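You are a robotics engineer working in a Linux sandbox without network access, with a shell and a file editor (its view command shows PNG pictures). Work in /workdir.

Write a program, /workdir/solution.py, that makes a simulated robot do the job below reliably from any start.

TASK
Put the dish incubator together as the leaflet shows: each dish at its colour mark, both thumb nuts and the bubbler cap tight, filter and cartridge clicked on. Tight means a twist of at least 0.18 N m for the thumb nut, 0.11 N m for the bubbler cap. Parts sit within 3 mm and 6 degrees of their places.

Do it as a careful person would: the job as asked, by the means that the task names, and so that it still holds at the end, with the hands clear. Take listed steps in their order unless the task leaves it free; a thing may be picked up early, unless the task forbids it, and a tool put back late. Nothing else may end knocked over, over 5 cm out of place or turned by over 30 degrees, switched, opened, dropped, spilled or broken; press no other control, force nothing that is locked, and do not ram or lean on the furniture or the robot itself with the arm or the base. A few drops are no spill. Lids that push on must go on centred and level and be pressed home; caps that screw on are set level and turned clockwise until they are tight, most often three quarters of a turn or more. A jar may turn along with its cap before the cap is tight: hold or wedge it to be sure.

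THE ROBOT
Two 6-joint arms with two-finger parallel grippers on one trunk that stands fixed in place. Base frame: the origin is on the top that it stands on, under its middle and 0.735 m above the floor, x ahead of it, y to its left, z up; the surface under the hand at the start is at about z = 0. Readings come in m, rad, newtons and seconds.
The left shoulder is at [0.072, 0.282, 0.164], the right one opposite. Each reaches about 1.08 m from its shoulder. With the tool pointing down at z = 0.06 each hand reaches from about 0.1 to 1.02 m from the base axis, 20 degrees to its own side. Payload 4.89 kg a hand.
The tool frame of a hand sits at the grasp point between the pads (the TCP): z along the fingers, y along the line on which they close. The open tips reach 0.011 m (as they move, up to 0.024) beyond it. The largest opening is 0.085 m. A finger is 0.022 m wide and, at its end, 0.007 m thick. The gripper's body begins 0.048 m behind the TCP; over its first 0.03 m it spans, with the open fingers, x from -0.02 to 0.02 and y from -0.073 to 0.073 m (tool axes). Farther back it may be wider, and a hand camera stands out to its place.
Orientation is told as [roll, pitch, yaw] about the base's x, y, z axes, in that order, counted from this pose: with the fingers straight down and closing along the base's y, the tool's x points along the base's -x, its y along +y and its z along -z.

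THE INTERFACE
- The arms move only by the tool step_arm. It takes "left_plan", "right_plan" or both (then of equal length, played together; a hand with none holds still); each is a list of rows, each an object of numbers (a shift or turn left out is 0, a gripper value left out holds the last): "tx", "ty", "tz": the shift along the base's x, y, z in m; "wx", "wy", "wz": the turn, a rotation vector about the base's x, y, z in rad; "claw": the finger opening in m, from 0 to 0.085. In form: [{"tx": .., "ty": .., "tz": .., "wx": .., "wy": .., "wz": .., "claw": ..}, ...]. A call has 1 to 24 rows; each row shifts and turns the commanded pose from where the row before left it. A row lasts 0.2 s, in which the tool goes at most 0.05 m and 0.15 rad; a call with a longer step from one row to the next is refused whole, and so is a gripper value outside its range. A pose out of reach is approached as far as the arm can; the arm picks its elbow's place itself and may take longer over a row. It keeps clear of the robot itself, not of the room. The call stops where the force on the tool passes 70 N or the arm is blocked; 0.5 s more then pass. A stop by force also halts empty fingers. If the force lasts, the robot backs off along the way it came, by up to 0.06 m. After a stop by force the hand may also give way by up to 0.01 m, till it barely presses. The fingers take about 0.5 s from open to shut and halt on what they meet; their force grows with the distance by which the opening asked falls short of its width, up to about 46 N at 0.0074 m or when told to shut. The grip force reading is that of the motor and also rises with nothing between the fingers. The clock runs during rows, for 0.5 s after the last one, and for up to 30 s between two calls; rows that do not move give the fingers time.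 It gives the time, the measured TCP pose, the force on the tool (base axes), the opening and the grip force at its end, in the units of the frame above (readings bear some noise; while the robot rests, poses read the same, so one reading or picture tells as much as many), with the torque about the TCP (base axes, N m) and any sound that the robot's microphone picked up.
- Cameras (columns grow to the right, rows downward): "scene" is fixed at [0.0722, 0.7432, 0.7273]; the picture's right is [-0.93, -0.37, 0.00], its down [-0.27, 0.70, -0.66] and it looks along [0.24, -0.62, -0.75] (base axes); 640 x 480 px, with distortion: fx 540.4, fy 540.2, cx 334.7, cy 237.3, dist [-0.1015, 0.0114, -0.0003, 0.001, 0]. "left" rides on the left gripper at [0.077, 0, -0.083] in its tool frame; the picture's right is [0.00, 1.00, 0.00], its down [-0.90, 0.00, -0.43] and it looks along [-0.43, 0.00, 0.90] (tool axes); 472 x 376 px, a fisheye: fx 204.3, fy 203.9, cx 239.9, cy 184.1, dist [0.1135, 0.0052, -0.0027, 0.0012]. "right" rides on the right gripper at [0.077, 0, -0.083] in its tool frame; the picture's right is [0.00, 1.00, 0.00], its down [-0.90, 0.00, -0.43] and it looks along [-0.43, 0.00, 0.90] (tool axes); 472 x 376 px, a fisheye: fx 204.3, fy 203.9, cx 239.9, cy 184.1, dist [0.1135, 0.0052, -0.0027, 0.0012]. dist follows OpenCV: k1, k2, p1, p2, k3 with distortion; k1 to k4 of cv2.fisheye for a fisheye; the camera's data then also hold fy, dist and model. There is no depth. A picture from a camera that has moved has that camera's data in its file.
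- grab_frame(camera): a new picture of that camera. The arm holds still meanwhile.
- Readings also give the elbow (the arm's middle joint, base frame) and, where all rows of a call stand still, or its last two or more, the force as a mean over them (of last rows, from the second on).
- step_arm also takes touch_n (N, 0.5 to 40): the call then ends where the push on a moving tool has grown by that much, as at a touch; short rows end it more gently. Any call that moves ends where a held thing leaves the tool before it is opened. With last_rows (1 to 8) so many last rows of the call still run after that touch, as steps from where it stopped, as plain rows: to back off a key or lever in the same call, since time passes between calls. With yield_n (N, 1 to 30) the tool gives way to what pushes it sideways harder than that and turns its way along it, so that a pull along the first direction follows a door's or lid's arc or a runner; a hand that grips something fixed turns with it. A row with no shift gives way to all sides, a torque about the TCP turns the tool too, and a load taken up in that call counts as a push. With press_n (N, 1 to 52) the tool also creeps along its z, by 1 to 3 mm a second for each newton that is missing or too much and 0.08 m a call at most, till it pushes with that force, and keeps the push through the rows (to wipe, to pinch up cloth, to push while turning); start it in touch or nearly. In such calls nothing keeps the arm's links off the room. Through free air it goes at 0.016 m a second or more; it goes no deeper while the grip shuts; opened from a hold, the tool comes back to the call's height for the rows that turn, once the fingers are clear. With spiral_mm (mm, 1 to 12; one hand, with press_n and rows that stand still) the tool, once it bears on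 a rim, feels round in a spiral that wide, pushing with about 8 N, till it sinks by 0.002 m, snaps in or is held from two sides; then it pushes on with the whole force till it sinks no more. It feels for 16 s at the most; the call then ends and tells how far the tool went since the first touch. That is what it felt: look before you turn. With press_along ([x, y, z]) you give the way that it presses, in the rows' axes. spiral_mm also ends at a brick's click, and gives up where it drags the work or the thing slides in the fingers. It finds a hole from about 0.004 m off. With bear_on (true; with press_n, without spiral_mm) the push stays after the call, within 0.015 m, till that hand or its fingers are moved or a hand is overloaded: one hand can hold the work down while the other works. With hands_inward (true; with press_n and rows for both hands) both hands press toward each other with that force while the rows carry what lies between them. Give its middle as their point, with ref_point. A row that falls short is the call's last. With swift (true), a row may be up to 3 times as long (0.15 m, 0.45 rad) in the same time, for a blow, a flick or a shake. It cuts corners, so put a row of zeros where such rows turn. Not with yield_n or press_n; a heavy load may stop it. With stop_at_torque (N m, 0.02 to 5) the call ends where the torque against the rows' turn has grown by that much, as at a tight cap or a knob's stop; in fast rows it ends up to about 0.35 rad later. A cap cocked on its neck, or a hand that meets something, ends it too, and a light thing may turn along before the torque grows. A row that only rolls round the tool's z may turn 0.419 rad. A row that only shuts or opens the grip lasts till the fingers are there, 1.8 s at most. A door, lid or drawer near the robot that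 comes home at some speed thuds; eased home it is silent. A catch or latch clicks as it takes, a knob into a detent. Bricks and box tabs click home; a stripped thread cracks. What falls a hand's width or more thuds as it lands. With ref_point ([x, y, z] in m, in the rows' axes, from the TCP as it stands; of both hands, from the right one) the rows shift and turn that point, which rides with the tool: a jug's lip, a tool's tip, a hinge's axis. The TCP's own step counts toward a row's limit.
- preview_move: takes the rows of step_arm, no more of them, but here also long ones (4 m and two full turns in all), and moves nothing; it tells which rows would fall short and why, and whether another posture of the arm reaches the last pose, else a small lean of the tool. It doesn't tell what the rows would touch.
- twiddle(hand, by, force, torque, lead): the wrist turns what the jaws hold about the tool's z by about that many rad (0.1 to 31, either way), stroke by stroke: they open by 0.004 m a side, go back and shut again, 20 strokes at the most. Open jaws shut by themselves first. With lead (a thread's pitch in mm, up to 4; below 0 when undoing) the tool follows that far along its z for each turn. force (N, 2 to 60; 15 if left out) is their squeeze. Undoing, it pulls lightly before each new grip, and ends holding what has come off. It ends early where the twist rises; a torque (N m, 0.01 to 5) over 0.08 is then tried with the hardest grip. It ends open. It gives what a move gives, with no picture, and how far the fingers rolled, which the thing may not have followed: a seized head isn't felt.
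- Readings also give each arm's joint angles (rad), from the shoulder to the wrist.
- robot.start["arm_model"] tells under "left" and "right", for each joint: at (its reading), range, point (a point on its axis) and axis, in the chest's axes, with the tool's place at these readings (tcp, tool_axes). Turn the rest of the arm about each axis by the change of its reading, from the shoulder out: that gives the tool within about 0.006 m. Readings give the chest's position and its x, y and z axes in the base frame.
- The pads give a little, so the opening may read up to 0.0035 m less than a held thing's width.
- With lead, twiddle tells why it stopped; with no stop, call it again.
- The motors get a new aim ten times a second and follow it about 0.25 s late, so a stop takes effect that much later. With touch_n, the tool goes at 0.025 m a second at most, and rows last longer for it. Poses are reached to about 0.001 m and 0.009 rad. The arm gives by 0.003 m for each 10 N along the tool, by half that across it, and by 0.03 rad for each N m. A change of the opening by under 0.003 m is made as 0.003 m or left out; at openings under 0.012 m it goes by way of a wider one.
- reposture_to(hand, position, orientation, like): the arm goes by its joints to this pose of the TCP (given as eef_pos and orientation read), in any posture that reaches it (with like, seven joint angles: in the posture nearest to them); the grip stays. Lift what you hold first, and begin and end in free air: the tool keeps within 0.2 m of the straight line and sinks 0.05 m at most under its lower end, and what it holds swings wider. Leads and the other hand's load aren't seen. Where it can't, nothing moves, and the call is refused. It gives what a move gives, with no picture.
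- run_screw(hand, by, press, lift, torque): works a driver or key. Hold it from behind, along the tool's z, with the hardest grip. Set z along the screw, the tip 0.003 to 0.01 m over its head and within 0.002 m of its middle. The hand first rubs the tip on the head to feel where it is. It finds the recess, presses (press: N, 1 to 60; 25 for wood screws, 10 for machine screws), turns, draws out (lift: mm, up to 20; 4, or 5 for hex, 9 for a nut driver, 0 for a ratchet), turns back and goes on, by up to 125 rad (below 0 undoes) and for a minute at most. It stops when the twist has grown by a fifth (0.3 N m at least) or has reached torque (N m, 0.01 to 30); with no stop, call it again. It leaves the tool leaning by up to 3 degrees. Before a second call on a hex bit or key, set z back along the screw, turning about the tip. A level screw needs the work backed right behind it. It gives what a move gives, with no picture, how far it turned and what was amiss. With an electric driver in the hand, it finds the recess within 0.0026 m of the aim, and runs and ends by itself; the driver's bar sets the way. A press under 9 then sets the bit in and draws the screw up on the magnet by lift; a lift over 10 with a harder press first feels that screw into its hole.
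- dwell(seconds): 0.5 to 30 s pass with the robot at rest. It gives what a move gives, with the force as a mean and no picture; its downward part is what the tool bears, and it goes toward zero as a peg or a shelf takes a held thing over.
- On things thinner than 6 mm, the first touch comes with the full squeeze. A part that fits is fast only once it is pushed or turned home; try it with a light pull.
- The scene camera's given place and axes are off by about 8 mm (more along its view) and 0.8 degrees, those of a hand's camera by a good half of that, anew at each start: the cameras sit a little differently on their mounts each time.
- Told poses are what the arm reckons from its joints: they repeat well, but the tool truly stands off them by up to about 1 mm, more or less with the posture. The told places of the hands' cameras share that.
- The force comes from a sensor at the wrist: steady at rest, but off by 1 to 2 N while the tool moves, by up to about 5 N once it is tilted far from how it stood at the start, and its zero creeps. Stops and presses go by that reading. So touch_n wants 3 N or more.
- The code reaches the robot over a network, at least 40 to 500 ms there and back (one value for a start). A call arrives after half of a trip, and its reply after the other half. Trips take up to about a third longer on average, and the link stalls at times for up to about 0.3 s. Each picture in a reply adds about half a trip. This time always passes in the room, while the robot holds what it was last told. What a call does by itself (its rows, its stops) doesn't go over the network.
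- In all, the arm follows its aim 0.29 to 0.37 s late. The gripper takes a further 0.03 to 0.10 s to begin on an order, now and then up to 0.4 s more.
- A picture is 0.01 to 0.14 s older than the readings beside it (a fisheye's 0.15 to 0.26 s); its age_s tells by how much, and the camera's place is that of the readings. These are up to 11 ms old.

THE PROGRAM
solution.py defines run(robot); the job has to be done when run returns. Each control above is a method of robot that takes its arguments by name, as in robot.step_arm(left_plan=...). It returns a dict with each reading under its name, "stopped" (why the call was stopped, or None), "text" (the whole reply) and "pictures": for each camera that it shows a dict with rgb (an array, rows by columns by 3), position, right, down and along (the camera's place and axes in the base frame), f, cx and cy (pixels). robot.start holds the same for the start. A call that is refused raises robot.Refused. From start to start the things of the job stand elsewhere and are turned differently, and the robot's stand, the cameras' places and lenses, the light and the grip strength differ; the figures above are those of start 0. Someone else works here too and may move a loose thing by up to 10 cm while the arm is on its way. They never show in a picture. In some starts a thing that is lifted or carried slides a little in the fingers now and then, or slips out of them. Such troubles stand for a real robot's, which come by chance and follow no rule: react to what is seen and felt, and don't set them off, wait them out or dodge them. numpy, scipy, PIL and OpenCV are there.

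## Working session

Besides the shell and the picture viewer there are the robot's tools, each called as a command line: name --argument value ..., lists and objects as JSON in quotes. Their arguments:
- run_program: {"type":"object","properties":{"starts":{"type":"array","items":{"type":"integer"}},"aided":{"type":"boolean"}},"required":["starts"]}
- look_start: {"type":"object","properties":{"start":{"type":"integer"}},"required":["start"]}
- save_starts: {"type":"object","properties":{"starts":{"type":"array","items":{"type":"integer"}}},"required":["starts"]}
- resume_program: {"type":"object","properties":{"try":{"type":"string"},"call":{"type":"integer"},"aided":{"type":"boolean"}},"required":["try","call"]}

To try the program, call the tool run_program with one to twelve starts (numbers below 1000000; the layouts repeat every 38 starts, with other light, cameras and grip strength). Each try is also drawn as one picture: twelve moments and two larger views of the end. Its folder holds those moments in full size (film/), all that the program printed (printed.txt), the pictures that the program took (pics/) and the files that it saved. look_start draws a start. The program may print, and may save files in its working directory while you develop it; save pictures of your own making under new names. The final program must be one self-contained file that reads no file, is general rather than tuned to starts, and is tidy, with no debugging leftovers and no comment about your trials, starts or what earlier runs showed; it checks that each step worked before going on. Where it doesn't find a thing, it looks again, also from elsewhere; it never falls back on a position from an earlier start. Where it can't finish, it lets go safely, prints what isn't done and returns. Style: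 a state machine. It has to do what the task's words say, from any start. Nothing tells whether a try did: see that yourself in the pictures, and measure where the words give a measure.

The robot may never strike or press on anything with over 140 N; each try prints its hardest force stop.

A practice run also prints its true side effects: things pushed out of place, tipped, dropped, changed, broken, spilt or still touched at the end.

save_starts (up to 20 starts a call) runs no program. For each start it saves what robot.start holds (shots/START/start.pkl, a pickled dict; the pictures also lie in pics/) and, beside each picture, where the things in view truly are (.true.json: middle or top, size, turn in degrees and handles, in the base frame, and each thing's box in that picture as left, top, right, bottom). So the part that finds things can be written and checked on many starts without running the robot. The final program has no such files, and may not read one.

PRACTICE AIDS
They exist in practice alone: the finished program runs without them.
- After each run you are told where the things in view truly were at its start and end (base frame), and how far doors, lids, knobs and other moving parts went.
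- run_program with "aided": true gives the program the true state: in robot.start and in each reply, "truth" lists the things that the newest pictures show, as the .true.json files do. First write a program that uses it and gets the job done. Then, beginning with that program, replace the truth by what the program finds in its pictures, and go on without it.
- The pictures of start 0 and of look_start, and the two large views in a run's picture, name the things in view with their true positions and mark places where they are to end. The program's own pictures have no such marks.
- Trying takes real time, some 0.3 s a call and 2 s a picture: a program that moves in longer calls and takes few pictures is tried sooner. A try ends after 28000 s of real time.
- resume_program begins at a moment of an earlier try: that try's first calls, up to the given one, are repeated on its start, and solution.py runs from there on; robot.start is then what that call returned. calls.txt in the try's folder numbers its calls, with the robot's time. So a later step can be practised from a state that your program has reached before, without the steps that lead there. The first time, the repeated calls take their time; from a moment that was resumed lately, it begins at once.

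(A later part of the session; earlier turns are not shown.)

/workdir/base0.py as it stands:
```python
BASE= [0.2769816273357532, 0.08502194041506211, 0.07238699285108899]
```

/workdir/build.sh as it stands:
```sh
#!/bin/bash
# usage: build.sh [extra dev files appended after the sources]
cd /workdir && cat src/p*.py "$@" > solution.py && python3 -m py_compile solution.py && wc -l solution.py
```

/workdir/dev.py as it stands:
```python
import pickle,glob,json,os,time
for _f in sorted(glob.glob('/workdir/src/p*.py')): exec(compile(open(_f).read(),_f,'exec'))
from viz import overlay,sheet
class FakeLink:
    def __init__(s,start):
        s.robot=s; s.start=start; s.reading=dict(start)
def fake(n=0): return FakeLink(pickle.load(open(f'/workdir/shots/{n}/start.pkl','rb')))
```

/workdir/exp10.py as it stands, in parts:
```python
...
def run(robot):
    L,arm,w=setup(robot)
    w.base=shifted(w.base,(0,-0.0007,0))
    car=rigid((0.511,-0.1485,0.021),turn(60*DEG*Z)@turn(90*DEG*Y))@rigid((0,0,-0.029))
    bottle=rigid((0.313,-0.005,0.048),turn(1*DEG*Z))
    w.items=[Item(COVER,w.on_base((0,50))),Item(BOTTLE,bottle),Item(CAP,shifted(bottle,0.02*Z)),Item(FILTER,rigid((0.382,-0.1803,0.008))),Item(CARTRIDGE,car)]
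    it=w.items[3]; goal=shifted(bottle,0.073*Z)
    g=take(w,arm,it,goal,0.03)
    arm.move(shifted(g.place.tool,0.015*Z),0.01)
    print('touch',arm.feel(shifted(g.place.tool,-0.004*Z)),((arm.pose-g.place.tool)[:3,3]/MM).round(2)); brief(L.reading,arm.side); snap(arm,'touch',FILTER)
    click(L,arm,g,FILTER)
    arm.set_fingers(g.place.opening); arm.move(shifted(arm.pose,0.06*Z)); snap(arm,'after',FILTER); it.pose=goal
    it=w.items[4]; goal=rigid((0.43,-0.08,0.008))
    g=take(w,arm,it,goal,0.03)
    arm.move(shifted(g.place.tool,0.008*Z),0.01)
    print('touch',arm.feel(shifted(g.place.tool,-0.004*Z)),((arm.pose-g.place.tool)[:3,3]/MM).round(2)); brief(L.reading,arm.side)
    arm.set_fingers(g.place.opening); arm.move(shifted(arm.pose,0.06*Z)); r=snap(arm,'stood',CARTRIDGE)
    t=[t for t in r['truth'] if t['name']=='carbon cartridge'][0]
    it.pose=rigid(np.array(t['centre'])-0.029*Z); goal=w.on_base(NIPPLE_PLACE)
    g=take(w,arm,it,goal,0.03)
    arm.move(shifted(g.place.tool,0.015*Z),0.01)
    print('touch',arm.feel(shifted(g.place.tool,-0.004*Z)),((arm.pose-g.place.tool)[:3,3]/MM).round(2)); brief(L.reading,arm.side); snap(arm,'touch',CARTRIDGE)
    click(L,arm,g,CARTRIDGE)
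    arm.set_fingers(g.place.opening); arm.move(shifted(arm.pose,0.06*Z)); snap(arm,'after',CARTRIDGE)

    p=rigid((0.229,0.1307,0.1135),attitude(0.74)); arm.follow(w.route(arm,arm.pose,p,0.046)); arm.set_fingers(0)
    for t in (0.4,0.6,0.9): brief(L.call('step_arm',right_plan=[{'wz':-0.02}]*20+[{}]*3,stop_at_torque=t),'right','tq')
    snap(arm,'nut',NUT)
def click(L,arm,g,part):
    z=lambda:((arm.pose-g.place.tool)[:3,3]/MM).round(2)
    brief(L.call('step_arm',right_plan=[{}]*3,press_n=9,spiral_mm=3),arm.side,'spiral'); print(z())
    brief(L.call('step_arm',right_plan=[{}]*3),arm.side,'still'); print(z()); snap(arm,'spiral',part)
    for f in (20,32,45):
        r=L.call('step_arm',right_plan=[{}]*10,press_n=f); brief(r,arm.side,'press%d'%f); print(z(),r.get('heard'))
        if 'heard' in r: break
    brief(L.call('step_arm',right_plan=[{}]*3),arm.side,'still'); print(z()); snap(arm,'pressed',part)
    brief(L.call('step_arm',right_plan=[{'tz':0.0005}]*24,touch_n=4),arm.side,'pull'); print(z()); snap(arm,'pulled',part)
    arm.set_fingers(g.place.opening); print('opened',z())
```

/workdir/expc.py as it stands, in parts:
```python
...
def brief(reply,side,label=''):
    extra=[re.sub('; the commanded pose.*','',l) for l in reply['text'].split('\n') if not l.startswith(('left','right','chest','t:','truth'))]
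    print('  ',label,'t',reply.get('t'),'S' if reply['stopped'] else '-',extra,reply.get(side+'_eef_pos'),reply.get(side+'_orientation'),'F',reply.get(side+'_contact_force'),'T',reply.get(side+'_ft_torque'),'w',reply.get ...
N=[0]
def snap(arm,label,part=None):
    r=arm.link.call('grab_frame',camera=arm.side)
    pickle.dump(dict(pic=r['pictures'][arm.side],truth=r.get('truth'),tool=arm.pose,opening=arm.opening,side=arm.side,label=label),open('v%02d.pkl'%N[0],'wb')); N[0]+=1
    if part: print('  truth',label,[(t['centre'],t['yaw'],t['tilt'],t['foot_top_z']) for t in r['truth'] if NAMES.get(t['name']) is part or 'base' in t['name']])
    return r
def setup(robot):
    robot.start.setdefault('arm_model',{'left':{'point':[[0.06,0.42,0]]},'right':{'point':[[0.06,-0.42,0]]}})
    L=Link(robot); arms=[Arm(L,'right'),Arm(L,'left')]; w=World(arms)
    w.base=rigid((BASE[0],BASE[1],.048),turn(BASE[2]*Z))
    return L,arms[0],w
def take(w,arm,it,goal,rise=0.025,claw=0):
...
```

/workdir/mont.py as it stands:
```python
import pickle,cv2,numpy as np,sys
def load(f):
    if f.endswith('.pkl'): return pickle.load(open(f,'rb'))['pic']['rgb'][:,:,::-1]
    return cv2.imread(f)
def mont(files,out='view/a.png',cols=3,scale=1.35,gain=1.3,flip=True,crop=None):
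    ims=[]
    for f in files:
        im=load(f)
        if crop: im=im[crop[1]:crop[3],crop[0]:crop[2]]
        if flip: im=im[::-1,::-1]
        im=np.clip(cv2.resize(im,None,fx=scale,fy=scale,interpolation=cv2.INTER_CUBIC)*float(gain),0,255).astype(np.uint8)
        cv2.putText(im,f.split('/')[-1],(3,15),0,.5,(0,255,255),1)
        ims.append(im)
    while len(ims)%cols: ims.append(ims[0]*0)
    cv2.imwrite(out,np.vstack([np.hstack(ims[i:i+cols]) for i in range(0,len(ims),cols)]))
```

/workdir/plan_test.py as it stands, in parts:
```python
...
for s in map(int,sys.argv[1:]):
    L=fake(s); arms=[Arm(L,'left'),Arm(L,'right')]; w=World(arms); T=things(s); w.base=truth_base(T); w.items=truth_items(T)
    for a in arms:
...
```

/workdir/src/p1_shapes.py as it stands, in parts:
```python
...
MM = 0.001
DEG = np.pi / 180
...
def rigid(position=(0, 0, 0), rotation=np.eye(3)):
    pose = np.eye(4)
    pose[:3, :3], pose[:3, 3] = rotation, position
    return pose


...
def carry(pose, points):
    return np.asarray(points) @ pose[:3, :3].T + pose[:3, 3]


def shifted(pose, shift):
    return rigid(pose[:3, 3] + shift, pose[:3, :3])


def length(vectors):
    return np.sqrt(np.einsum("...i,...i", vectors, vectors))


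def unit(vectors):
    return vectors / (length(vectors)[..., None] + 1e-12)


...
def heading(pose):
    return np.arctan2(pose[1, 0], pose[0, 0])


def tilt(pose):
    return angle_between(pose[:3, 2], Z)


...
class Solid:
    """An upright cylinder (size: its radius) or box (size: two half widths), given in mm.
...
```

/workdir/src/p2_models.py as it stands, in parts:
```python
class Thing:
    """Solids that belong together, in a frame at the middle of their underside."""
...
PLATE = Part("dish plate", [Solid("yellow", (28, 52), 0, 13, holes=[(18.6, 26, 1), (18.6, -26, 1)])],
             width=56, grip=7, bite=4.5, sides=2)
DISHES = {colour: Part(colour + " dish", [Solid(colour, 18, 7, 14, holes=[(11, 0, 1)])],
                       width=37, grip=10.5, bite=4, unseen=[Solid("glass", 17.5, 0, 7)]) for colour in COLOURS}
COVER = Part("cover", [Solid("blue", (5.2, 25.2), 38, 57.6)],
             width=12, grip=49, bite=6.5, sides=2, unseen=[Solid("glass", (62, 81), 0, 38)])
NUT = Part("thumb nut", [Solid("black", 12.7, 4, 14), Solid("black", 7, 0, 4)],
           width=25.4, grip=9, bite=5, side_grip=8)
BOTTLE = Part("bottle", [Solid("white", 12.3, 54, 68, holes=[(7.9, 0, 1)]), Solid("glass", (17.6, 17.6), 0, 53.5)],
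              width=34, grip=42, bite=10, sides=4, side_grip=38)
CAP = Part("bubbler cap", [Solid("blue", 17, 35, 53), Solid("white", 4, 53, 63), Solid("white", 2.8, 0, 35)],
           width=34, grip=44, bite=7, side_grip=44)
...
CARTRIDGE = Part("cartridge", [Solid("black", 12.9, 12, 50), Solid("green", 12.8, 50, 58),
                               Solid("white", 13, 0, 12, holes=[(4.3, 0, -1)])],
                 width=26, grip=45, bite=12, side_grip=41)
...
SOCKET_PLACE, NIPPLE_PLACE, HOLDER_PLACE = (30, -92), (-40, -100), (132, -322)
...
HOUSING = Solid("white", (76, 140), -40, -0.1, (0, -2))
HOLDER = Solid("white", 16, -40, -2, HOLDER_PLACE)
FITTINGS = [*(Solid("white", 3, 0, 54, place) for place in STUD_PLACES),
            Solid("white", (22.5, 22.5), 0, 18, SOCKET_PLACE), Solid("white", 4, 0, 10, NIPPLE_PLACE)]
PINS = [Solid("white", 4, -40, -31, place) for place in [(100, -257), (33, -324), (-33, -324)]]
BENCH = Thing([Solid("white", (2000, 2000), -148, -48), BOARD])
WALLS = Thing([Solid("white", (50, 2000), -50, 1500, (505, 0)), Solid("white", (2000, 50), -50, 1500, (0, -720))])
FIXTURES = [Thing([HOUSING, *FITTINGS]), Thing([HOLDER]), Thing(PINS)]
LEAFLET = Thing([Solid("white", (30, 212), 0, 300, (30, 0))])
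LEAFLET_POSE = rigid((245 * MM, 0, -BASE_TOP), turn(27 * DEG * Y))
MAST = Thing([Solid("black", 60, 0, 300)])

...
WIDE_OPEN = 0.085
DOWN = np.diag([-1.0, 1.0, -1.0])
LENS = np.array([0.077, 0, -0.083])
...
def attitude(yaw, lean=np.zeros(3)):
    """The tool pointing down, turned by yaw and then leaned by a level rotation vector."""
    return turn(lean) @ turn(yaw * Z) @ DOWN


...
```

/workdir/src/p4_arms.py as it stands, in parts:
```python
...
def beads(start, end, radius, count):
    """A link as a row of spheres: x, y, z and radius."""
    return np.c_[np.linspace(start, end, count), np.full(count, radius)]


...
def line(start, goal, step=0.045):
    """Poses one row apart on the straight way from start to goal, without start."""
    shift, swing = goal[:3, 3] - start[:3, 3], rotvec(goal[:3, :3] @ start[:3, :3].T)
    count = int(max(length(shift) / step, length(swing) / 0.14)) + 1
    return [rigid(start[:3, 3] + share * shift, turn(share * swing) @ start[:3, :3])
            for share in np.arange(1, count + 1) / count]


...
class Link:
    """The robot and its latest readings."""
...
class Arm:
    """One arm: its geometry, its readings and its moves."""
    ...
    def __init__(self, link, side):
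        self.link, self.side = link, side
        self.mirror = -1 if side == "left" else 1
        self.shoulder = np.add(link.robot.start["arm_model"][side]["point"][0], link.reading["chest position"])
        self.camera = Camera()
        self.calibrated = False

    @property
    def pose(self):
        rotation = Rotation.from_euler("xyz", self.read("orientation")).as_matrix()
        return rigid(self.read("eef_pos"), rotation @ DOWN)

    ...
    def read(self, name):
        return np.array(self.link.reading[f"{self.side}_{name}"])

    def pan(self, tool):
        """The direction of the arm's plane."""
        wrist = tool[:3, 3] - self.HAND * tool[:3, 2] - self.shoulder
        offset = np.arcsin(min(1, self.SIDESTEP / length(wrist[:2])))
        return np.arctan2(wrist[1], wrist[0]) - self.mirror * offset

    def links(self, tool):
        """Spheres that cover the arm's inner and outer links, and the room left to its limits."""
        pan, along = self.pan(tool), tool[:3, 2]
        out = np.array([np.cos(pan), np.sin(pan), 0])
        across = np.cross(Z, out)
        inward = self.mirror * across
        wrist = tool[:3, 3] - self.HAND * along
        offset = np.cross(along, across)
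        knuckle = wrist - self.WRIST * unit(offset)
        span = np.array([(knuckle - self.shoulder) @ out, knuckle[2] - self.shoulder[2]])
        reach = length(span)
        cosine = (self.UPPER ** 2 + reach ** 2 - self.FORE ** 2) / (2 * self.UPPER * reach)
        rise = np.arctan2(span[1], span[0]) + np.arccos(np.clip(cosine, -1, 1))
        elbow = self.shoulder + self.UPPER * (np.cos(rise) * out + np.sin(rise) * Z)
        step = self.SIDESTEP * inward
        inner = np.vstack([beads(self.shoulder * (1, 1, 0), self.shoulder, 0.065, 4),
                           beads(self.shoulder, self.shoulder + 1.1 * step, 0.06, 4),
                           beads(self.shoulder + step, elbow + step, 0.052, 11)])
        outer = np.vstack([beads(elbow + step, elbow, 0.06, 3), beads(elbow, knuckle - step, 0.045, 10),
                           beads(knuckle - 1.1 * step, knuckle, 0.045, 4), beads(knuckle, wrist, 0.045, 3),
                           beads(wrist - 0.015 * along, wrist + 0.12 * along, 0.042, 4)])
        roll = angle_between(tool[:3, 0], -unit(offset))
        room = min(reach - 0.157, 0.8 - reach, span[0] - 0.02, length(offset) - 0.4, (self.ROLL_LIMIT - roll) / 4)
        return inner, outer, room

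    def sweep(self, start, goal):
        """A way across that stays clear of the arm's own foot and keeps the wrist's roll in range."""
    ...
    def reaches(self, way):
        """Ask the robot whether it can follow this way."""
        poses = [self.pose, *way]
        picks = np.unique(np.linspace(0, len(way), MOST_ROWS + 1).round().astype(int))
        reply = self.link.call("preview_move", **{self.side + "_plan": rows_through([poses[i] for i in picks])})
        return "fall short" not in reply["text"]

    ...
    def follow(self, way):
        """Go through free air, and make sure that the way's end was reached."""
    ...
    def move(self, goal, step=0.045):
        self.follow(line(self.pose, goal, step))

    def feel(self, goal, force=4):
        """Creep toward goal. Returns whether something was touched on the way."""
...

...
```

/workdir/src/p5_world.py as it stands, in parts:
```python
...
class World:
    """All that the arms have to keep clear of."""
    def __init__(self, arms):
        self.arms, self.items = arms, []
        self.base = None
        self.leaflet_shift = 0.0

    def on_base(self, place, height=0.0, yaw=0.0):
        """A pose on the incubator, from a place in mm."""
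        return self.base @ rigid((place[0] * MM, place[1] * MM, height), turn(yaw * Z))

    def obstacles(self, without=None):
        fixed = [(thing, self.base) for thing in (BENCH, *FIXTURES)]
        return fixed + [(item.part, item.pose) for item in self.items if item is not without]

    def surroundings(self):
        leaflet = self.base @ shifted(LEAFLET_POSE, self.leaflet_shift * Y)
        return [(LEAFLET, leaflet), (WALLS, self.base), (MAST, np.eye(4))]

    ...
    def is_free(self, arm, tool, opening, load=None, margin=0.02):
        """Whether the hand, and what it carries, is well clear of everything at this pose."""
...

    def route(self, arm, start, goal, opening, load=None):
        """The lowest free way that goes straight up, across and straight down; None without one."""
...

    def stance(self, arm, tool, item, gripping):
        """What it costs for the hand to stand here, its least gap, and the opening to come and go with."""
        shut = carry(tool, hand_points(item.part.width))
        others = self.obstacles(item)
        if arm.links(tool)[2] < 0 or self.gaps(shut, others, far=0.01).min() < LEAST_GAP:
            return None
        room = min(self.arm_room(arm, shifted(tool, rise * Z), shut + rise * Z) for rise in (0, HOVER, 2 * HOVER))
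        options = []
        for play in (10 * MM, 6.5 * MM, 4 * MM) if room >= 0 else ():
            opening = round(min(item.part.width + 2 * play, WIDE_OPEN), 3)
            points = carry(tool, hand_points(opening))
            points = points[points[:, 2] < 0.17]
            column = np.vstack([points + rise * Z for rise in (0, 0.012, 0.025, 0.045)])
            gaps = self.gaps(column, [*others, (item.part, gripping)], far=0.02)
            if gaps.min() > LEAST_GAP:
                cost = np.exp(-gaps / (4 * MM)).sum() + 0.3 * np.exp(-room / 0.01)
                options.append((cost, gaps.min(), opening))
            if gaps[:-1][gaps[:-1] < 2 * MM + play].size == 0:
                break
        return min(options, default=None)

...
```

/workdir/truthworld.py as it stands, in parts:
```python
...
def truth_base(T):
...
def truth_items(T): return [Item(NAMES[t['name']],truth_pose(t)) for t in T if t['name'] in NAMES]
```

```bash
cd /workdir && tail -2 runs/014_start0/calls.txt && python3 - <<'E'
s=open('exp10.py').read()
i=s.index("    it=w.items[3]"); j=s.index("    g=take(w,arm,it,goal,0.03)\n    arm.move(shifted(g.place.tool,0.015*Z),0.01)\n    print('touch',arm.feel(shifted(g.place.tool,-0.004*Z)),((arm.pose-g.place.tool)[:3,3]/MM).round(2)); brief(L.reading,arm.side); snap(arm,'touch',CARTRIDGE)")
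s=s[:i]+"    w.items[3].pose=shifted(bottle,0.073*Z); it=w.items[4]; goal=w.on_base((NIPPLE_PLACE[0]+1.5,NIPPLE_PLACE[1]))\n"+s[j:]
s=s.replace("press_n=9,","press_n=9,press_along=[0,0,-1],").replace("press_n=f)","press_n=f,press_along=[0,0,-1])")
open('exp10.py','w').write(s)
E
./build.sh truthworld.py base0.py expc.py exp10.py
```

```text
225 737.3 s step_arm
226 737.5 s grab_frame
900 solution.py
```

resume_program --try "014_start0" --call 225 --aided true

```text
start 0: the program ran to its end; ended at 796 s after 30 calls; force stops 0; side effects: bi nut1 is still touched; picture: runs/015_start0/film.png
truly, at the start (base frame, m): dish plate middle [0.219, 0.294, 0.015], turned 157.0 degrees; dish plate middle [0.256, 0.41, 0.015], turned 101.0 degrees; blue culture dish middle [0.263, -0.174, 0.015], turned -86.0 degrees; red culture dish middle [0.323, -0.105, 0.015], turned -86.0 degrees; green culture dish middle [0.327, -0.169, 0.015], turned -86.0 degrees; yellow culture dish middle [0.258, -0.109, 0.015], turned -86.0 degrees; chamber cover middle [0.4, 0.342, 0.037], turned -86.0 degrees; humidifier bottle middle [0.405, 0.18, 0.042], turned 88.0 degrees; thumb nut middle [0.268, -0.241, 0.015], turned -86.0 degrees; thumb nut middle [0.313, -0.256, 0.015], turned 166.0 degrees; bubbler cap middle [0.454, -0.237, 0.025], turned 28.0 degrees; gas filter middle [0.382, -0.18, 0.024], turned -95.0 degrees; carbon cartridge middle [0.514, -0.15, 0.021], turned 64.0 degrees; incubator leaflet middle [0.618, 0.108, 0.133], turned -86.0 degrees; incubator kit board middle [0.349, 0.088, 0.023], turned -86.0 degrees
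truly, at the end (base frame, m): dish plate middle [0.269, 0.178, 0.055], turned 94.0 degrees; dish plate middle [0.276, 0.092, 0.055], turned 94.0 degrees; blue culture dish middle [0.295, 0.18, 0.064], turned -56.0 degrees; red culture dish middle [0.302, 0.094, 0.064], turned -95.0 degrees; green culture dish middle [0.244, 0.176, 0.064], turned -75.0 degrees; yellow culture dish middle [0.25, 0.09, 0.064], turned 165.0 degrees; chamber cover middle [0.274, 0.134, 0.077], turned -86.0 degrees; humidifier bottle middle [0.314, -0.004, 0.082], turned 93.0 degrees; thumb nut middle [0.317, 0.138, 0.096], turned -85.0 degrees; thumb nut middle [0.229, 0.131, 0.093], turned 158.0 degrees; bubbler cap middle [0.314, -0.004, 0.099], turned -28.0 degrees; gas filter middle [0.314, -0.004, 0.137], turned -94.0 degrees; carbon cartridge middle [0.245, -0.018, 0.086], turned -158.0 degrees; incubator base middle [0.277, 0.082, 0.055], turned -86.0 degrees; incubator kit board middle [0.349, 0.088, 0.023], turned -86.0 degrees; incubator leaflet middle [0.618, 0.108, 0.133], turned -86.0 degrees
9, 0.581] F [0.0, 0.7, 0.3] T [0.02, -0.02, 0.05] w 0.0255 45.9
[-0.73  0.11  7.9 ] None
   press32 t 761.8 S ['the right forearm leant on something, up to 74 N', 'hardest press of base, trunk or arm so far: 77 N', 'stops so far: 3', 'stopped in row 3 (right hand): the arm was blocked (forearm on something outside)'] [0.2317, -0.0271, 0.1014] [0.011, -1.311, 0.583] F [-0.1, 0.4, 0.5] T [0.0, -0.03, 0.03] w 0.0255 45.7
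[-0.83  0.11  8.1 ] None
   press45 t 762.9 S ['the right forearm leant on something, up to 73 N', 'hardest press of base, trunk or arm so far: 77 N', 'stops so far: 4', 'stopped in row 3 (right hand): the arm was blocked (forearm on something outside)'] [0.2315, -0.0272, 0.1017] [0.011, -1.311, 0.583] F [-0.1, -0.1, 0.5] T [0.01, -0.03, 0.05] w 0.0255 45.6
[-1.03  0.01  8.4 ] None
   still t 764.4 - ['hardest press of base, trunk or arm so far: 77 N', 'stops so far: 4'] [0.2315, -0.0272, 0.1017] [0.009, -1.311, 0.584] F [0.0, 0.0, 0.1] T [0.0, -0.06, 0.06] w 0.0255 45.5
[-1.03  0.01  8.4 ]
  truth pressed [([0.245, -0.018, 0.085], -159.0, 1, [0.056, 0.115]), ([0.277, 0.082, 0.055], -86.0, 0, [0.008, 0.102])]
   pull t 770.3 - ['hardest press of base, trunk or arm so far: 77 N', 'stops so far: 4'] [0.232, -0.0271, 0.1131] [0.007, -1.309, 0.586] F [0.4, -0.4, -0.8] T [-0.01, -0.07, 0.06] w 0.0255 46.0
[-0.53  0.11 19.8 ]
  truth pulled [([0.245, -0.018, 0.097], -159.0, 1, [0.067, 0.126]), ([0.277, 0.082, 0.055], -86.0, 0, [0.008, 0.102])]
opened [-0.53  0.21 19.7 ]
  truth after [([0.245, -0.018, 0.086], -158.0, 1, [0.057, 0.115]), ([0.277, 0.082, 0.055], -86.0, 0, [0.008, 0.102])]
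   tq t 785.8 S ['hardest press of base, trunk or arm so far: 77 N', 'stops so far: 4', 'stopped in row 12 (right hand): the torque grew by the amount asked'] [0.2295, 0.1311, 0.1133] [0.0, -0.005, 0.534] F [0.6, 1.1, 0.9] T [0.08, -0.03, -0.06] w 0.0252 45.6
   tq t 789.4 S ['hardest press of base, trunk or arm so far: 77 N', 'stops so far: 4', 'stopped in row 11 (right hand): the torque grew by the amount asked'] [0.2296, 0.131, 0.1133] [-0.001, -0.005, 0.375] F [0.8, -0.1, 1.3] T [0.03, 0.11, -0.15] w 0.0255 45.6
   tq t 795.7 - ['hardest press of base, trunk or arm so far: 77 N', 'stops so far: 4'] [0.2295, 0.1307, 0.1132] [-0.002, -0.005, -0.012] F [0.4, -1.1, 1.6] T [0.06, 0.16, 0.07] w 0.0255 45.9
  truth nut [([0.317, 0.138, 0.096], -85.0, 0, [0.089, 0.103]), ([0.229, 0.131, 0.093], 158.0, 0, [0.086, 0.1]), ([0.277, 0.082, 0.055], -86.0, 0, [0.008, 0.102])]
```

```bash
cd /workdir && sed 's/, (\[0.27[0-9], 0.08[0-9], 0.055.*//' runs/015_start0/printed.txt | cut -c1-300 | head -16
```

```text
cartridge lean 15.00000000015584 74.99999999992237 0.005012755320351291 0.01010000762092876
   grip t 745.2 - [] [0.5188, -0.1341, 0.037] [0.0, 0.265, 1.045] F [0.7, 0.4, -0.6] T [-0.06, 0.15, 0.0] w 0.0255 45.9
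  truth above cartridge [([0.246, -0.019, 0.107], -158.0, 1, [0.078, 0.136])
touch True [ 0.87  0.41 10.4 ]
    t 754.0 S ['stopped in row 7 (right hand): the force on the tool changed by as much as was asked'] [0.2334, -0.0268, 0.1037] [0.0, -1.308, 0.593] F [0.4, -0.6, 0.6] T [-0.04, 0.01, 0.12] w 0.0255 45.8
  truth touch [([0.247, -0.018, 0.087], -158.0, 0, [0.058, 0.116])
   spiral t 757.9 S ['the right tool went since the first touch: [-0.0014, -0.0002, -0.0024]', 'the right forearm leant on something, up to 79 N', 'hardest press of base, trunk or arm so far: 77 N', 'stops so far: 1', 'stopped in row 3 (right hand): the arm was blocked (forearm on something outside)
[-0.73  0.11  7.7 ]
   still t 759.3 - ['the right forearm leant on something, up to 18 N', 'hardest press of base, trunk or arm so far: 77 N', 'stops so far: 1'] [0.2318, -0.0271, 0.101] [0.009, -1.309, 0.585] F [0.0, 0.7, 0.1] T [-0.05, 0.03, 0.04] w 0.0255 46.1
[-0.73  0.11  7.7 ]
  truth spiral [([0.245, -0.018, 0.085], -159.0, 1, [0.055, 0.114])
   press20 t 760.7 S ['the right forearm leant on something, up to 78 N', 'hardest press of base, trunk or arm so far: 77 N', 'stops so far: 2', 'stopped in row 3 (right hand): the arm was blocked (forearm on something outside)'] [0.2318, -0.0271, 0.1012] [0.012, -1.309, 0.581] F [0.0, 0.7, 0.3] T [
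[-0.73  0.11  7.9 ] None
   press32 t 761.8 S ['the right forearm leant on something, up to 74 N', 'hardest press of base, trunk or arm so far: 77 N', 'stops so far: 3', 'stopped in row 3 (right hand): the arm was blocked (forearm on something outside)'] [0.2317, -0.0271, 0.1014] [0.011, -1.311, 0.583] F [-0.1, 0.4, 0.5] T 
[-0.83  0.11  8.1 ] None
   press45 t 762.9 S ['the right forearm leant on something, up to 73 N', 'hardest press of base, trunk or arm so far: 77 N', 'stops so far: 4', 'stopped in row 3 (right hand): the arm was blocked (forearm on something outside)'] [0.2315, -0.0272, 0.1017] [0.011, -1.311, 0.583] F [-0.1, -0.1, 0.5] T
```

```bash
cd /workdir && ls runs/015_start0/film; cat > t4.py <<'E'
from dev import *
L=fake(0); arm=Arm(L,'right')
tool=rigid([0.2318, -0.0271, 0.101],Rotation.from_euler('xyz',[0.009, -1.309, 0.585]).as_matrix()@DOWN)
inner,outer,room=arm.links(tool); print(arm.pan(tool),room); print(outer.round(3))
E
python3 t4.py; python3 - <<'E'
import cv2,glob,numpy as np
fs=sorted(glob.glob('/workdir/runs/015_start0/film/*'))
cv2.imwrite('/workdir/view/a.png',np.hstack([cv2.imread(fs[i]) for i in (3,5)]))
E
```

```text
00_702s.png
01_702s.png
02_740s.png
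03_740s.png
04_740s.png
05_740s.png
06_779s.png
07_779s.png
08_779s.png
09_779s.png
10_796s.png
11_796s.png
1.1189013695409256 0.06172523371703875
[[ 0.081 -0.07   0.439  0.06 ]
 [ 0.141 -0.099  0.439  0.06 ]
 [ 0.201 -0.128  0.439  0.06 ]
 [ 0.201 -0.128  0.439  0.045]
 [ 0.195 -0.141  0.398  0.045]
 [ 0.189 -0.154  0.356  0.045]
 [ 0.183 -0.167  0.315  0.045]
 [ 0.177 -0.179  0.274  0.045]
 [ 0.171 -0.192  0.233  0.045]
 [ 0.164 -0.205  0.192  0.045]
 [ 0.158 -0.218  0.15   0.045]
 [ 0.152 -0.23   0.109  0.045]
 [ 0.146 -0.243  0.068  0.045]
 [ 0.158 -0.249  0.068  0.045]
 [ 0.114 -0.228  0.068  0.045]
 [ 0.069 -0.206  0.068  0.045]
 [ 0.025 -0.185  0.068  0.045]
 [ 0.025 -0.185  0.068  0.045]
 [ 0.032 -0.171  0.116  0.045]
 [ 0.038 -0.158  0.164  0.045]
 [ 0.026 -0.166  0.168  0.042]
 [ 0.062 -0.142  0.156  0.042]
 [ 0.098 -0.117  0.144  0.042]
 [ 0.134 -0.093  0.133  0.042]]
```

View /workdir/view/a.png

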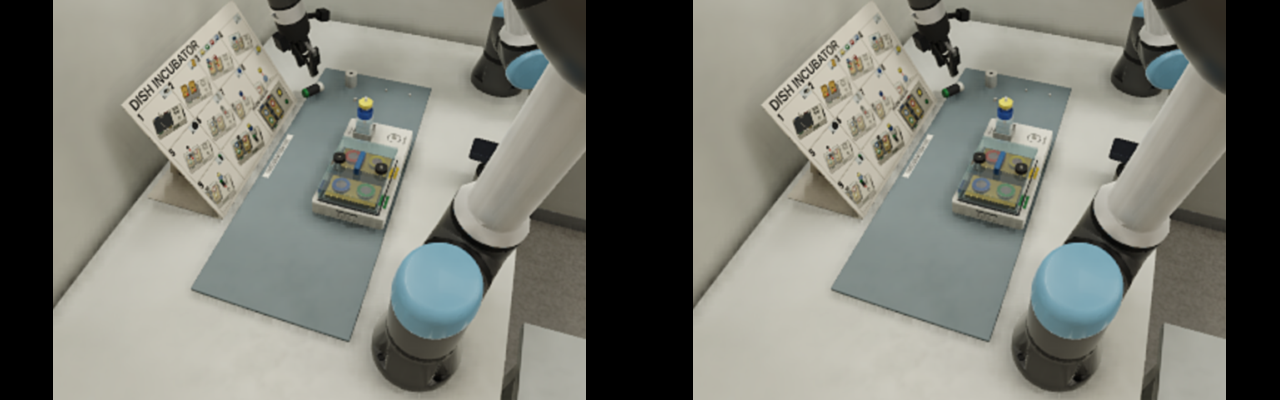

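```bash
cd /workdir && grep -n " 75[0-9]\.\| 76[0-9]\." runs/015_start0/calls.txt | head; cat > solution.py <<'E'
def run(robot):
    print(robot.start['text'])
    robot.grab_frame(camera='scene'); robot.grab_frame(camera='left')
E
```

```text
231:231 750.1 s step_arm
232:232 750.3 s grab_frame
233:233 751.8 s step_arm
234:234 754.0 s step_arm
235:235 754.2 s grab_frame
236:236 757.9 s step_arm
237:237 759.3 s step_arm
238:238 759.5 s grab_frame
239:239 760.7 s step_arm
240:240 761.8 s step_arm
```

resume_program --try "015_start0" --call 237

```text
start 0: the program ran to its end; ended at 760 s after 2 calls; force stops 0; side effects: bi carbon is still touched; picture: runs/016_start0/film.png
truly, at the start (base frame, m): dish plate middle [0.219, 0.294, 0.015], turned 157.0 degrees; dish plate middle [0.256, 0.41, 0.015], turned 101.0 degrees; blue culture dish middle [0.263, -0.174, 0.015], turned -86.0 degrees; red culture dish middle [0.323, -0.105, 0.015], turned -86.0 degrees; green culture dish middle [0.327, -0.169, 0.015], turned -86.0 degrees; yellow culture dish middle [0.258, -0.109, 0.015], turned -86.0 degrees; chamber cover middle [0.4, 0.342, 0.037], turned -86.0 degrees; humidifier bottle middle [0.405, 0.18, 0.042], turned 88.0 degrees; thumb nut middle [0.268, -0.241, 0.015], turned -86.0 degrees; thumb nut middle [0.313, -0.256, 0.015], turned 166.0 degrees; bubbler cap middle [0.454, -0.237, 0.025], turned 28.0 degrees; gas filter middle [0.382, -0.18, 0.024], turned -95.0 degrees; carbon cartridge middle [0.514, -0.15, 0.021], turned 64.0 degrees; incubator leaflet middle [0.618, 0.108, 0.133], turned -86.0 degrees; incubator kit board middle [0.349, 0.088, 0.023], turned -86.0 degrees
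truly, at the end (base frame, m): dish plate middle [0.269, 0.178, 0.055], turned 94.0 degrees; dish plate middle [0.276, 0.092, 0.055], turned 94.0 degrees; blue culture dish middle [0.295, 0.18, 0.064], turned -56.0 degrees; red culture dish middle [0.302, 0.094, 0.064], turned -95.0 degrees; green culture dish middle [0.244, 0.176, 0.064], turned -75.0 degrees; yellow culture dish middle [0.25, 0.09, 0.064], turned 165.0 degrees; chamber cover middle [0.274, 0.134, 0.077], turned -86.0 degrees; humidifier bottle middle [0.314, -0.004, 0.082], turned 93.0 degrees; thumb nut middle [0.317, 0.138, 0.096], turned -85.0 degrees; thumb nut middle [0.229, 0.131, 0.093], turned 167.0 degrees; bubbler cap middle [0.314, -0.004, 0.099], turned -28.0 degrees; gas filter middle [0.314, -0.004, 0.137], turned -94.0 degrees; carbon cartridge middle [0.245, -0.018, 0.085], turned -159.0 degrees; incubator base middle [0.277, 0.082, 0.055], turned -86.0 degrees; incubator kit board middle [0.349, 0.088, 0.023], turned -86.0 degrees; incubator leaflet middle [0.618, 0.108, 0.133], turned -86.0 degrees
t: 759.3
left_eef_pos: [0.3304, 0.2201, 0.6201]
left_orientation: [0.0, 0.0, 0.0]
left_contact_force: [0.1, 0.1, 0.3]
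left_mean force: [0.12, -0.1, 0.28]
left_ft_torque: [0.0, 0.01, -0.01]
left_grip_width: 0.0853
left_gripper_force: 0.0
left_joint angles: [0.227, -0.159, 0.0, 0.939, 0.78, 1.571, 0.227]
left_elbow: [-0.0071, 0.4281, 0.5842]
right_eef_pos: [0.2319, -0.0273, 0.101]
right_orientation: [0.009, -1.309, 0.585]
right_contact_force: [0.0, 0.7, 0.1]
right_mean force: [0.14, 0.72, -0.01]
right_ft_torque: [-0.05, 0.03, 0.04]
right_grip_width: 0.0255
right_gripper_force: 46.3
right_joint angles: [1.119, 0.867, 0.0, 2.606, 4.744, 2.077, 0.152]
right_elbow: [0.195, -0.1251, 0.4391]
right joints allow a turn about the tool's z of: [2.793, -3.142]
the right forearm leant on something, up to 18 N
chest position: [-0.0001, -0.0, 0.1639]
chest axes: [[1.0, 0.0, 0.0], [0.0, 1.0, -0.0001], [0.0, 0.0001, 1.0]]
hardest press of base, trunk or arm so far: 77 N
stops so far: 1
```

```bash
cd /workdir && ls runs/016_start0/pics; python3 - <<'E'
import cv2,glob,numpy as np
fs=sorted(glob.glob('/workdir/runs/016_start0/pics/*.png')); print(fs)
a,b=[cv2.imread(f) for f in fs[-2:]]
cv2.imwrite('/workdir/view/a.png',np.hstack([cv2.resize(a,(960,720)),cv2.resize(b[::-1,::-1],(904,720))]))
E
```

```text
287_scene.json
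287_scene.png
288_left.json
288_left.png
['/workdir/runs/016_start0/pics/287_scene.png', '/workdir/runs/016_start0/pics/288_left.png']
```

View /workdir/view/a.png

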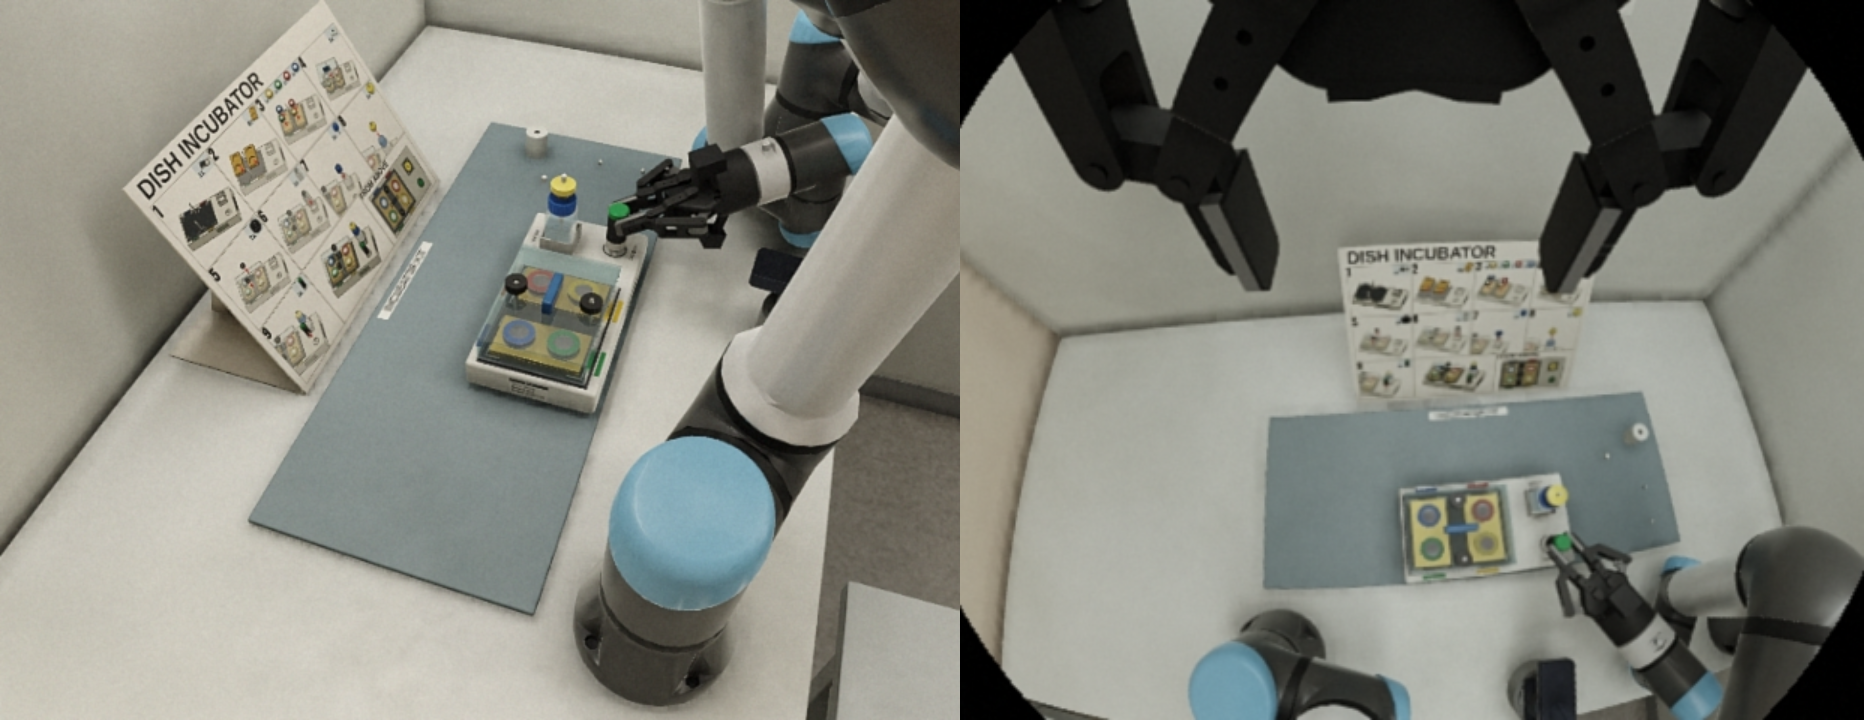

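```bash
cd /workdir
python3 - <<'E'
s=open('src/p4_arms.py').read()
s=s.replace('''        outer = np.vstack([beads(elbow + step, elbow, 0.06, 3), beads(elbow, knuckle - step, 0.045, 10),
                           beads(knuckle - 1.1 * step, knuckle, 0.045, 4), beads(knuckle, wrist, 0.045, 3),
                           beads(wrist - 0.015 * along, wrist + 0.12 * along, 0.042, 4)])
''','''        outer = np.vstack([beads(elbow + step, elbow, 0.065, 3), beads(elbow, knuckle - step, 0.048, 10),
                           beads(knuckle - step, knuckle - step / 2, 0.066, 2), beads(knuckle, wrist, 0.052, 3),
                           beads(wrist - 0.015 * along, wrist + 0.12 * along, 0.044, 4)])
''')
s=s.replace('''        room = min(reach - 0.157, 0.8 - reach, span[0] - 0.02, length(offset) - 0.4, (self.ROLL_LIMIT - roll) / 4)
''','''        room = min(reach - 0.157, 0.8 - reach, span[0] - 0.02, length(offset) - 0.4, (self.ROLL_LIMIT - roll) / 4,
                   (0.75 - unit(offset)[2]) / 4)
''')
s=s.replace('''        self.calibrated = False
''','''        self.rest = rigid(self.shoulder + (0.27, 0.2 * self.mirror, 0.456), DOWN)
''')
open('src/p4_arms.py','w').write(s)
s=open('src/p5_world.py').read()
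s=s.replace('''        self.base = None
''','''        self.base = self.bench = None
''')
s=s.replace('''        fixed = [(thing, self.base) for thing in (BENCH, *FIXTURES)]
''','''        fixed = [(BASE, self.base), *((thing, self.bench) for thing in (BENCH, *FIXTURES))]
''').replace("leaflet = self.base @","leaflet = self.bench @").replace("(WALLS, self.base)","(WALLS, self.bench)")
s=s.replace('''    def stance(''','''    def vantage(self, arm, point, yaws, heights):
        """A way to a pose at which the arm's camera is over this point; None without one."""
        for height, yaw in itertools.product(heights, yaws):
            axes = attitude(yaw)
            tool = rigid((*(point - 0.75 * axes @ LENS)[:2], height), axes)
            way = self.is_free(arm, tool, WIDE_OPEN) and self.route(arm, arm.pose, tool, WIDE_OPEN)
            if way:
                return way
        return None

    def stance(''',1)
open('src/p5_world.py','w').write(s)
s=open('src/p2_models.py').read()
s=s.replace("FIXTURES = [Thing([HOUSING, *FITTINGS]), Thing([HOLDER]), Thing(PINS)]","BASE = Thing([HOUSING, *FITTINGS])\nFIXTURES = [Thing([HOLDER]), Thing(PINS)]")
s=s.replace('MAST = Thing([Solid("black", 60, 0, 300)])','MAST = Thing([Solid("black", 60, 0, 220)])')
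open('src/p2_models.py','w').write(s)
E
sed -i 's/w.base=truth_base(T)/w.base=w.bench=truth_base(T)/' plan_test.py; sed -i 's/BASE=/BASE0=/' base0.py; sed -i 's/w.base=rigid((BASE\[0\],BASE\[1\],.048),turn(BASE\[2\]/w.base=w.bench=rigid((BASE0[0],BASE0[1],.048),turn(BASE0[2]/' expc.py
cat > col1.py <<'E'
def run(robot):
    L=Link(robot); arms=[Arm(L,'left'),Arm(L,'right')]; w=World(arms)
    T=list(robot.start['truth'])
    for arm in arms:
        up=shifted(arm.pose,max(0,0.42-arm.pose[2,3])*Z); arm.follow(line(arm.pose,up)+arm.sweep(up,arm.rest))
    for arm in arms: T+=snap(arm,'rest')['truth']
    U=[]
    for t in T[::-1]:
        if not any(t['name']==o['name'] and length(np.subtract(t['centre'],o['centre']))<0.03 for o in U): U.append(t)
    w.base=w.bench=truth_base(U); w.items=truth_items(U)
    def look(arm,point,yaws,heights,label):
        way=w.vantage(arm,point,yaws,heights)
        if way and arm.reaches(way): arm.follow(way); snap(arm,label); return True
        print('no way',arm.side,label,bool(way))
    for arm in arms:
        h=heading(w.base); m=arm.mirror
        look(arm,carry(w.base,(0.06,-0.2*m,0)),h+np.array([0,.4,-.4]),[0.3,0.36],'half')
        for a in (-75,0,75):
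            look(arm,carry(w.base,(0,0.05,0)),h+m*(a+20+np.array([0,15,-15,30,-30]))*DEG,[0.14,0.18],'cal')
        parts=[COVER,PLATE,BOTTLE] if arm.side=='left' else [CAP,CARTRIDGE,NUT,DISHES['yellow']]
        for part in parts:
            it=max((i for i in w.items if i.part is part),key=lambda i:tilt(i.pose),default=None)
            if it:
                c=carry(it.pose,part.middle); pan=arm.pan(rigid(c,DOWN))
                look(arm,c,pan+np.array([0,40,-40,80,-80,120,-120])*DEG,[0.14,0.18,0.24,0.3],part.name)
        arm.follow(w.route(arm,arm.pose,arm.rest,WIDE_OPEN))
E
./build.sh truthworld.py base0.py expc.py col1.py
```

```text
907 solution.py
```

run_program --starts '[39,49,70]' --aided true

```text
start 39: the program ran to its end; ended at 74 s after 51 calls; force stops 0; side effects: none; picture: runs/017_start39/film.png
truly, at the start (base frame, m): dish plate middle [0.237, 0.087, 0.015], turned 99.0 degrees; dish plate middle [0.182, 0.2, 0.015], turned -171.0 degrees; blue culture dish middle [0.272, -0.387, 0.015], turned -81.0 degrees; red culture dish middle [0.344, -0.307, 0.015], turned 102.0 degrees; green culture dish middle [0.354, -0.412, 0.015], turned 92.0 degrees; yellow culture dish middle [0.262, -0.322, 0.015], turned -81.0 degrees; chamber cover middle [0.365, 0.14, 0.037], turned -81.0 degrees; humidifier bottle middle [0.371, -0.046, 0.042], turned -11.0 degrees; thumb nut middle [0.282, -0.453, 0.015], turned -81.0 degrees; thumb nut middle [0.372, -0.46, 0.015], turned -163.0 degrees; bubbler cap middle [0.505, -0.555, 0.017], turned 103.0 degrees; gas filter middle [0.417, -0.368, 0.024], turned 42.0 degrees; incubator leaflet middle [0.601, -0.077, 0.133], turned -81.0 degrees; incubator kit board middle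 [0.335, -0.118, 0.023], turned -81.0 degrees; incubator base middle [0.264, -0.13, 0.055], turned -81.0 degrees
truly, at the end (base frame, m): dish plate middle [0.237, 0.087, 0.015], turned 99.0 degrees; dish plate middle [0.182, 0.2, 0.015], turned -171.0 degrees; blue culture dish middle [0.272, -0.387, 0.015], turned -81.0 degrees; red culture dish middle [0.344, -0.307, 0.015], turned 102.0 degrees; green culture dish middle [0.354, -0.412, 0.015], turned 92.0 degrees; yellow culture dish middle [0.262, -0.322, 0.015], turned -81.0 degrees; chamber cover middle [0.365, 0.14, 0.037], turned -81.0 degrees; humidifier bottle middle [0.371, -0.046, 0.042], turned -11.0 degrees; thumb nut middle [0.282, -0.453, 0.015], turned -81.0 degrees; thumb nut middle [0.372, -0.46, 0.015], turned -163.0 degrees; bubbler cap middle [0.505, -0.555, 0.017], turned 103.0 degrees; gas filter middle [0.417, -0.368, 0.024], turned 42.0 degrees; carbon cartridge middle [0.586, -0.318, 0.013], turned -128.0 degrees

start 49: the program ran to its end; ended at 76 s after 51 calls; force stops 0; side effects: none; picture: runs/017_start49/film.png
truly, at the start (base frame, m): dish plate middle [0.351, -0.016, 0.015], turned -174.0 degrees; dish plate middle [0.169, 0.278, 0.015], turned -92.0 degrees; blue culture dish middle [0.187, -0.284, 0.015], turned -86.0 degrees; red culture dish middle [0.248, -0.215, 0.015], turned -86.0 degrees; green culture dish middle [0.252, -0.28, 0.015], turned -86.0 degrees; yellow culture dish middle [0.183, -0.219, 0.015], turned -86.0 degrees; chamber cover middle [0.331, 0.259, 0.037], turned 82.0 degrees; humidifier bottle middle [0.504, -0.352, 0.018], turned 83.0 degrees; thumb nut middle [0.211, -0.358, 0.015], turned 172.0 degrees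; thumb nut middle [0.256, -0.347, 0.015], turned -86.0 degrees; bubbler cap middle [0.324, -0.373, 0.025], turned -117.0 degrees; gas filter middle [0.332, -0.282, 0.024], turned -30.0 degrees; carbon cartridge middle [0.418, -0.292, 0.021], turned 59.0 degrees; incubator leaflet middle [0.548, -0.061, 0.133], turned -87.0 degrees; incubator kit board middle [0.277, -0.023, 0.023], turned -86.0 degrees
truly, at the end (base frame, m): dish plate middle [0.351, -0.016, 0.015], turned -174.0 degrees; dish plate middle [0.169, 0.278, 0.015], turned -92.0 degrees; blue culture dish middle [0.187, -0.284, 0.015], turned -86.0 degrees; red culture dish middle [0.248, -0.215, 0.015], turned -86.0 degrees; green culture dish middle [0.252, -0.28, 0.015], turned -86.0 degrees; yellow culture dish middle [0.183, -0.219, 0.015], turned -86.0 degrees; chamber cover middle [0.331, 0.259, 0.037], turned 82.0 degrees; humidifier bottle middle [0.504, -0.352, 0.018], turned 83.0 degrees; thumb nut middle [0.211, -0.358, 0.015], turned 172.0 degrees; thumb nut middle [0.256, -0.347, 0.015], turned -86.0 degrees; bubbler cap middle [0.324, -0.373, 0.025], turned -117.0 degrees; gas filter middle [0.332, -0.282, 0.024], turned -30.0 degrees; carbon cartridge middle [0.418, -0.292, 0.021], turned 59.0 degrees

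start 70: the program ran to its end; ended at 67 s after 47 calls; force stops 0; side effects: none; picture: runs/017_start70/film.png
truly, at the start (base frame, m): dish plate middle [0.158, 0.038, 0.013], turned -15.0 degrees; dish plate middle [0.192, 0.165, 0.015], turned -29.0 degrees; blue culture dish middle [0.197, -0.468, 0.015], turned 102.0 degrees; red culture dish middle [0.259, -0.397, 0.015], turned -93.0 degrees; green culture dish middle [0.256, -0.462, 0.015], turned -93.0 degrees; yellow culture dish middle [0.194, -0.394, 0.015], turned -93.0 degrees; chamber cover middle [0.389, 0.038, 0.037], turned -93.0 degrees; humidifier bottle middle [0.095, -0.559, 0.018], turned 156.0 degrees; thumb nut middle [0.188, -0.526, 0.015], turned -93.0 degrees; thumb nut middle [0.305, -0.525, 0.015], turned -25.0 degrees; bubbler cap middle [0.349, -0.585, 0.025], turned 128.0 degrees; gas filter middle [0.324, -0.465, 0.024], turned -93.0 degrees; carbon cartridge middle [0.418, -0.512, 0.021], turned 32.0 degrees; incubator leaflet middle [0.578, -0.245, 0.133], turned -92.0 degrees; incubator kit board middle [0.308, -0.209, 0.023], turned -93.0 degrees; incubator base middle [0.236, -0.205, 0.055], turned -93.0 degrees
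truly, at the end (base frame, m): dish plate middle [0.158, 0.038, 0.013], turned -15.0 degrees; dish plate middle [0.192, 0.165, 0.015], turned -29.0 degrees; blue culture dish middle [0.197, -0.468, 0.015], turned 102.0 degrees; red culture dish middle [0.259, -0.397, 0.015], turned -93.0 degrees; green culture dish middle [0.256, -0.462, 0.015], turned -93.0 degrees; yellow culture dish middle [0.194, -0.394, 0.015], turned -93.0 degrees; chamber cover middle [0.389, 0.038, 0.037], turned -93.0 degrees; humidifier bottle middle [0.095, -0.559, 0.018], turned 156.0 degrees; thumb nut middle [0.188, -0.526, 0.015], turned -93.0 degrees; thumb nut middle [0.305, -0.525, 0.015], turned -25.0 degrees; bubbler cap middle [0.349, -0.585, 0.025], turned 128.0 degrees; gas filter middle [0.324, -0.465, 0.024], turned -93.0 degrees; carbon cartridge middle [0.418, -0.512, 0.021], turned 32.0 degrees
no way left bottle False
no way right yellow dish True
```

```bash
cd /workdir; ls runs
```

```text
002_start1
004_start0
005_start0
006_start0
007_start2
008_start2
009_start0
010_start0
011_start0
012_start0
013_start0
014_start0
015_start0
016_start0
017_start39
017_start49
017_start70
```

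```bash
cd /workdir && python3 - <<'E'
import glob
from mont import mont
fs=sorted(glob.glob('runs/017_start49/v*.pkl')); print(len(fs))
mont(fs[:16],cols=4,gain=1.2,scale=1)
E
```

```text
17
```

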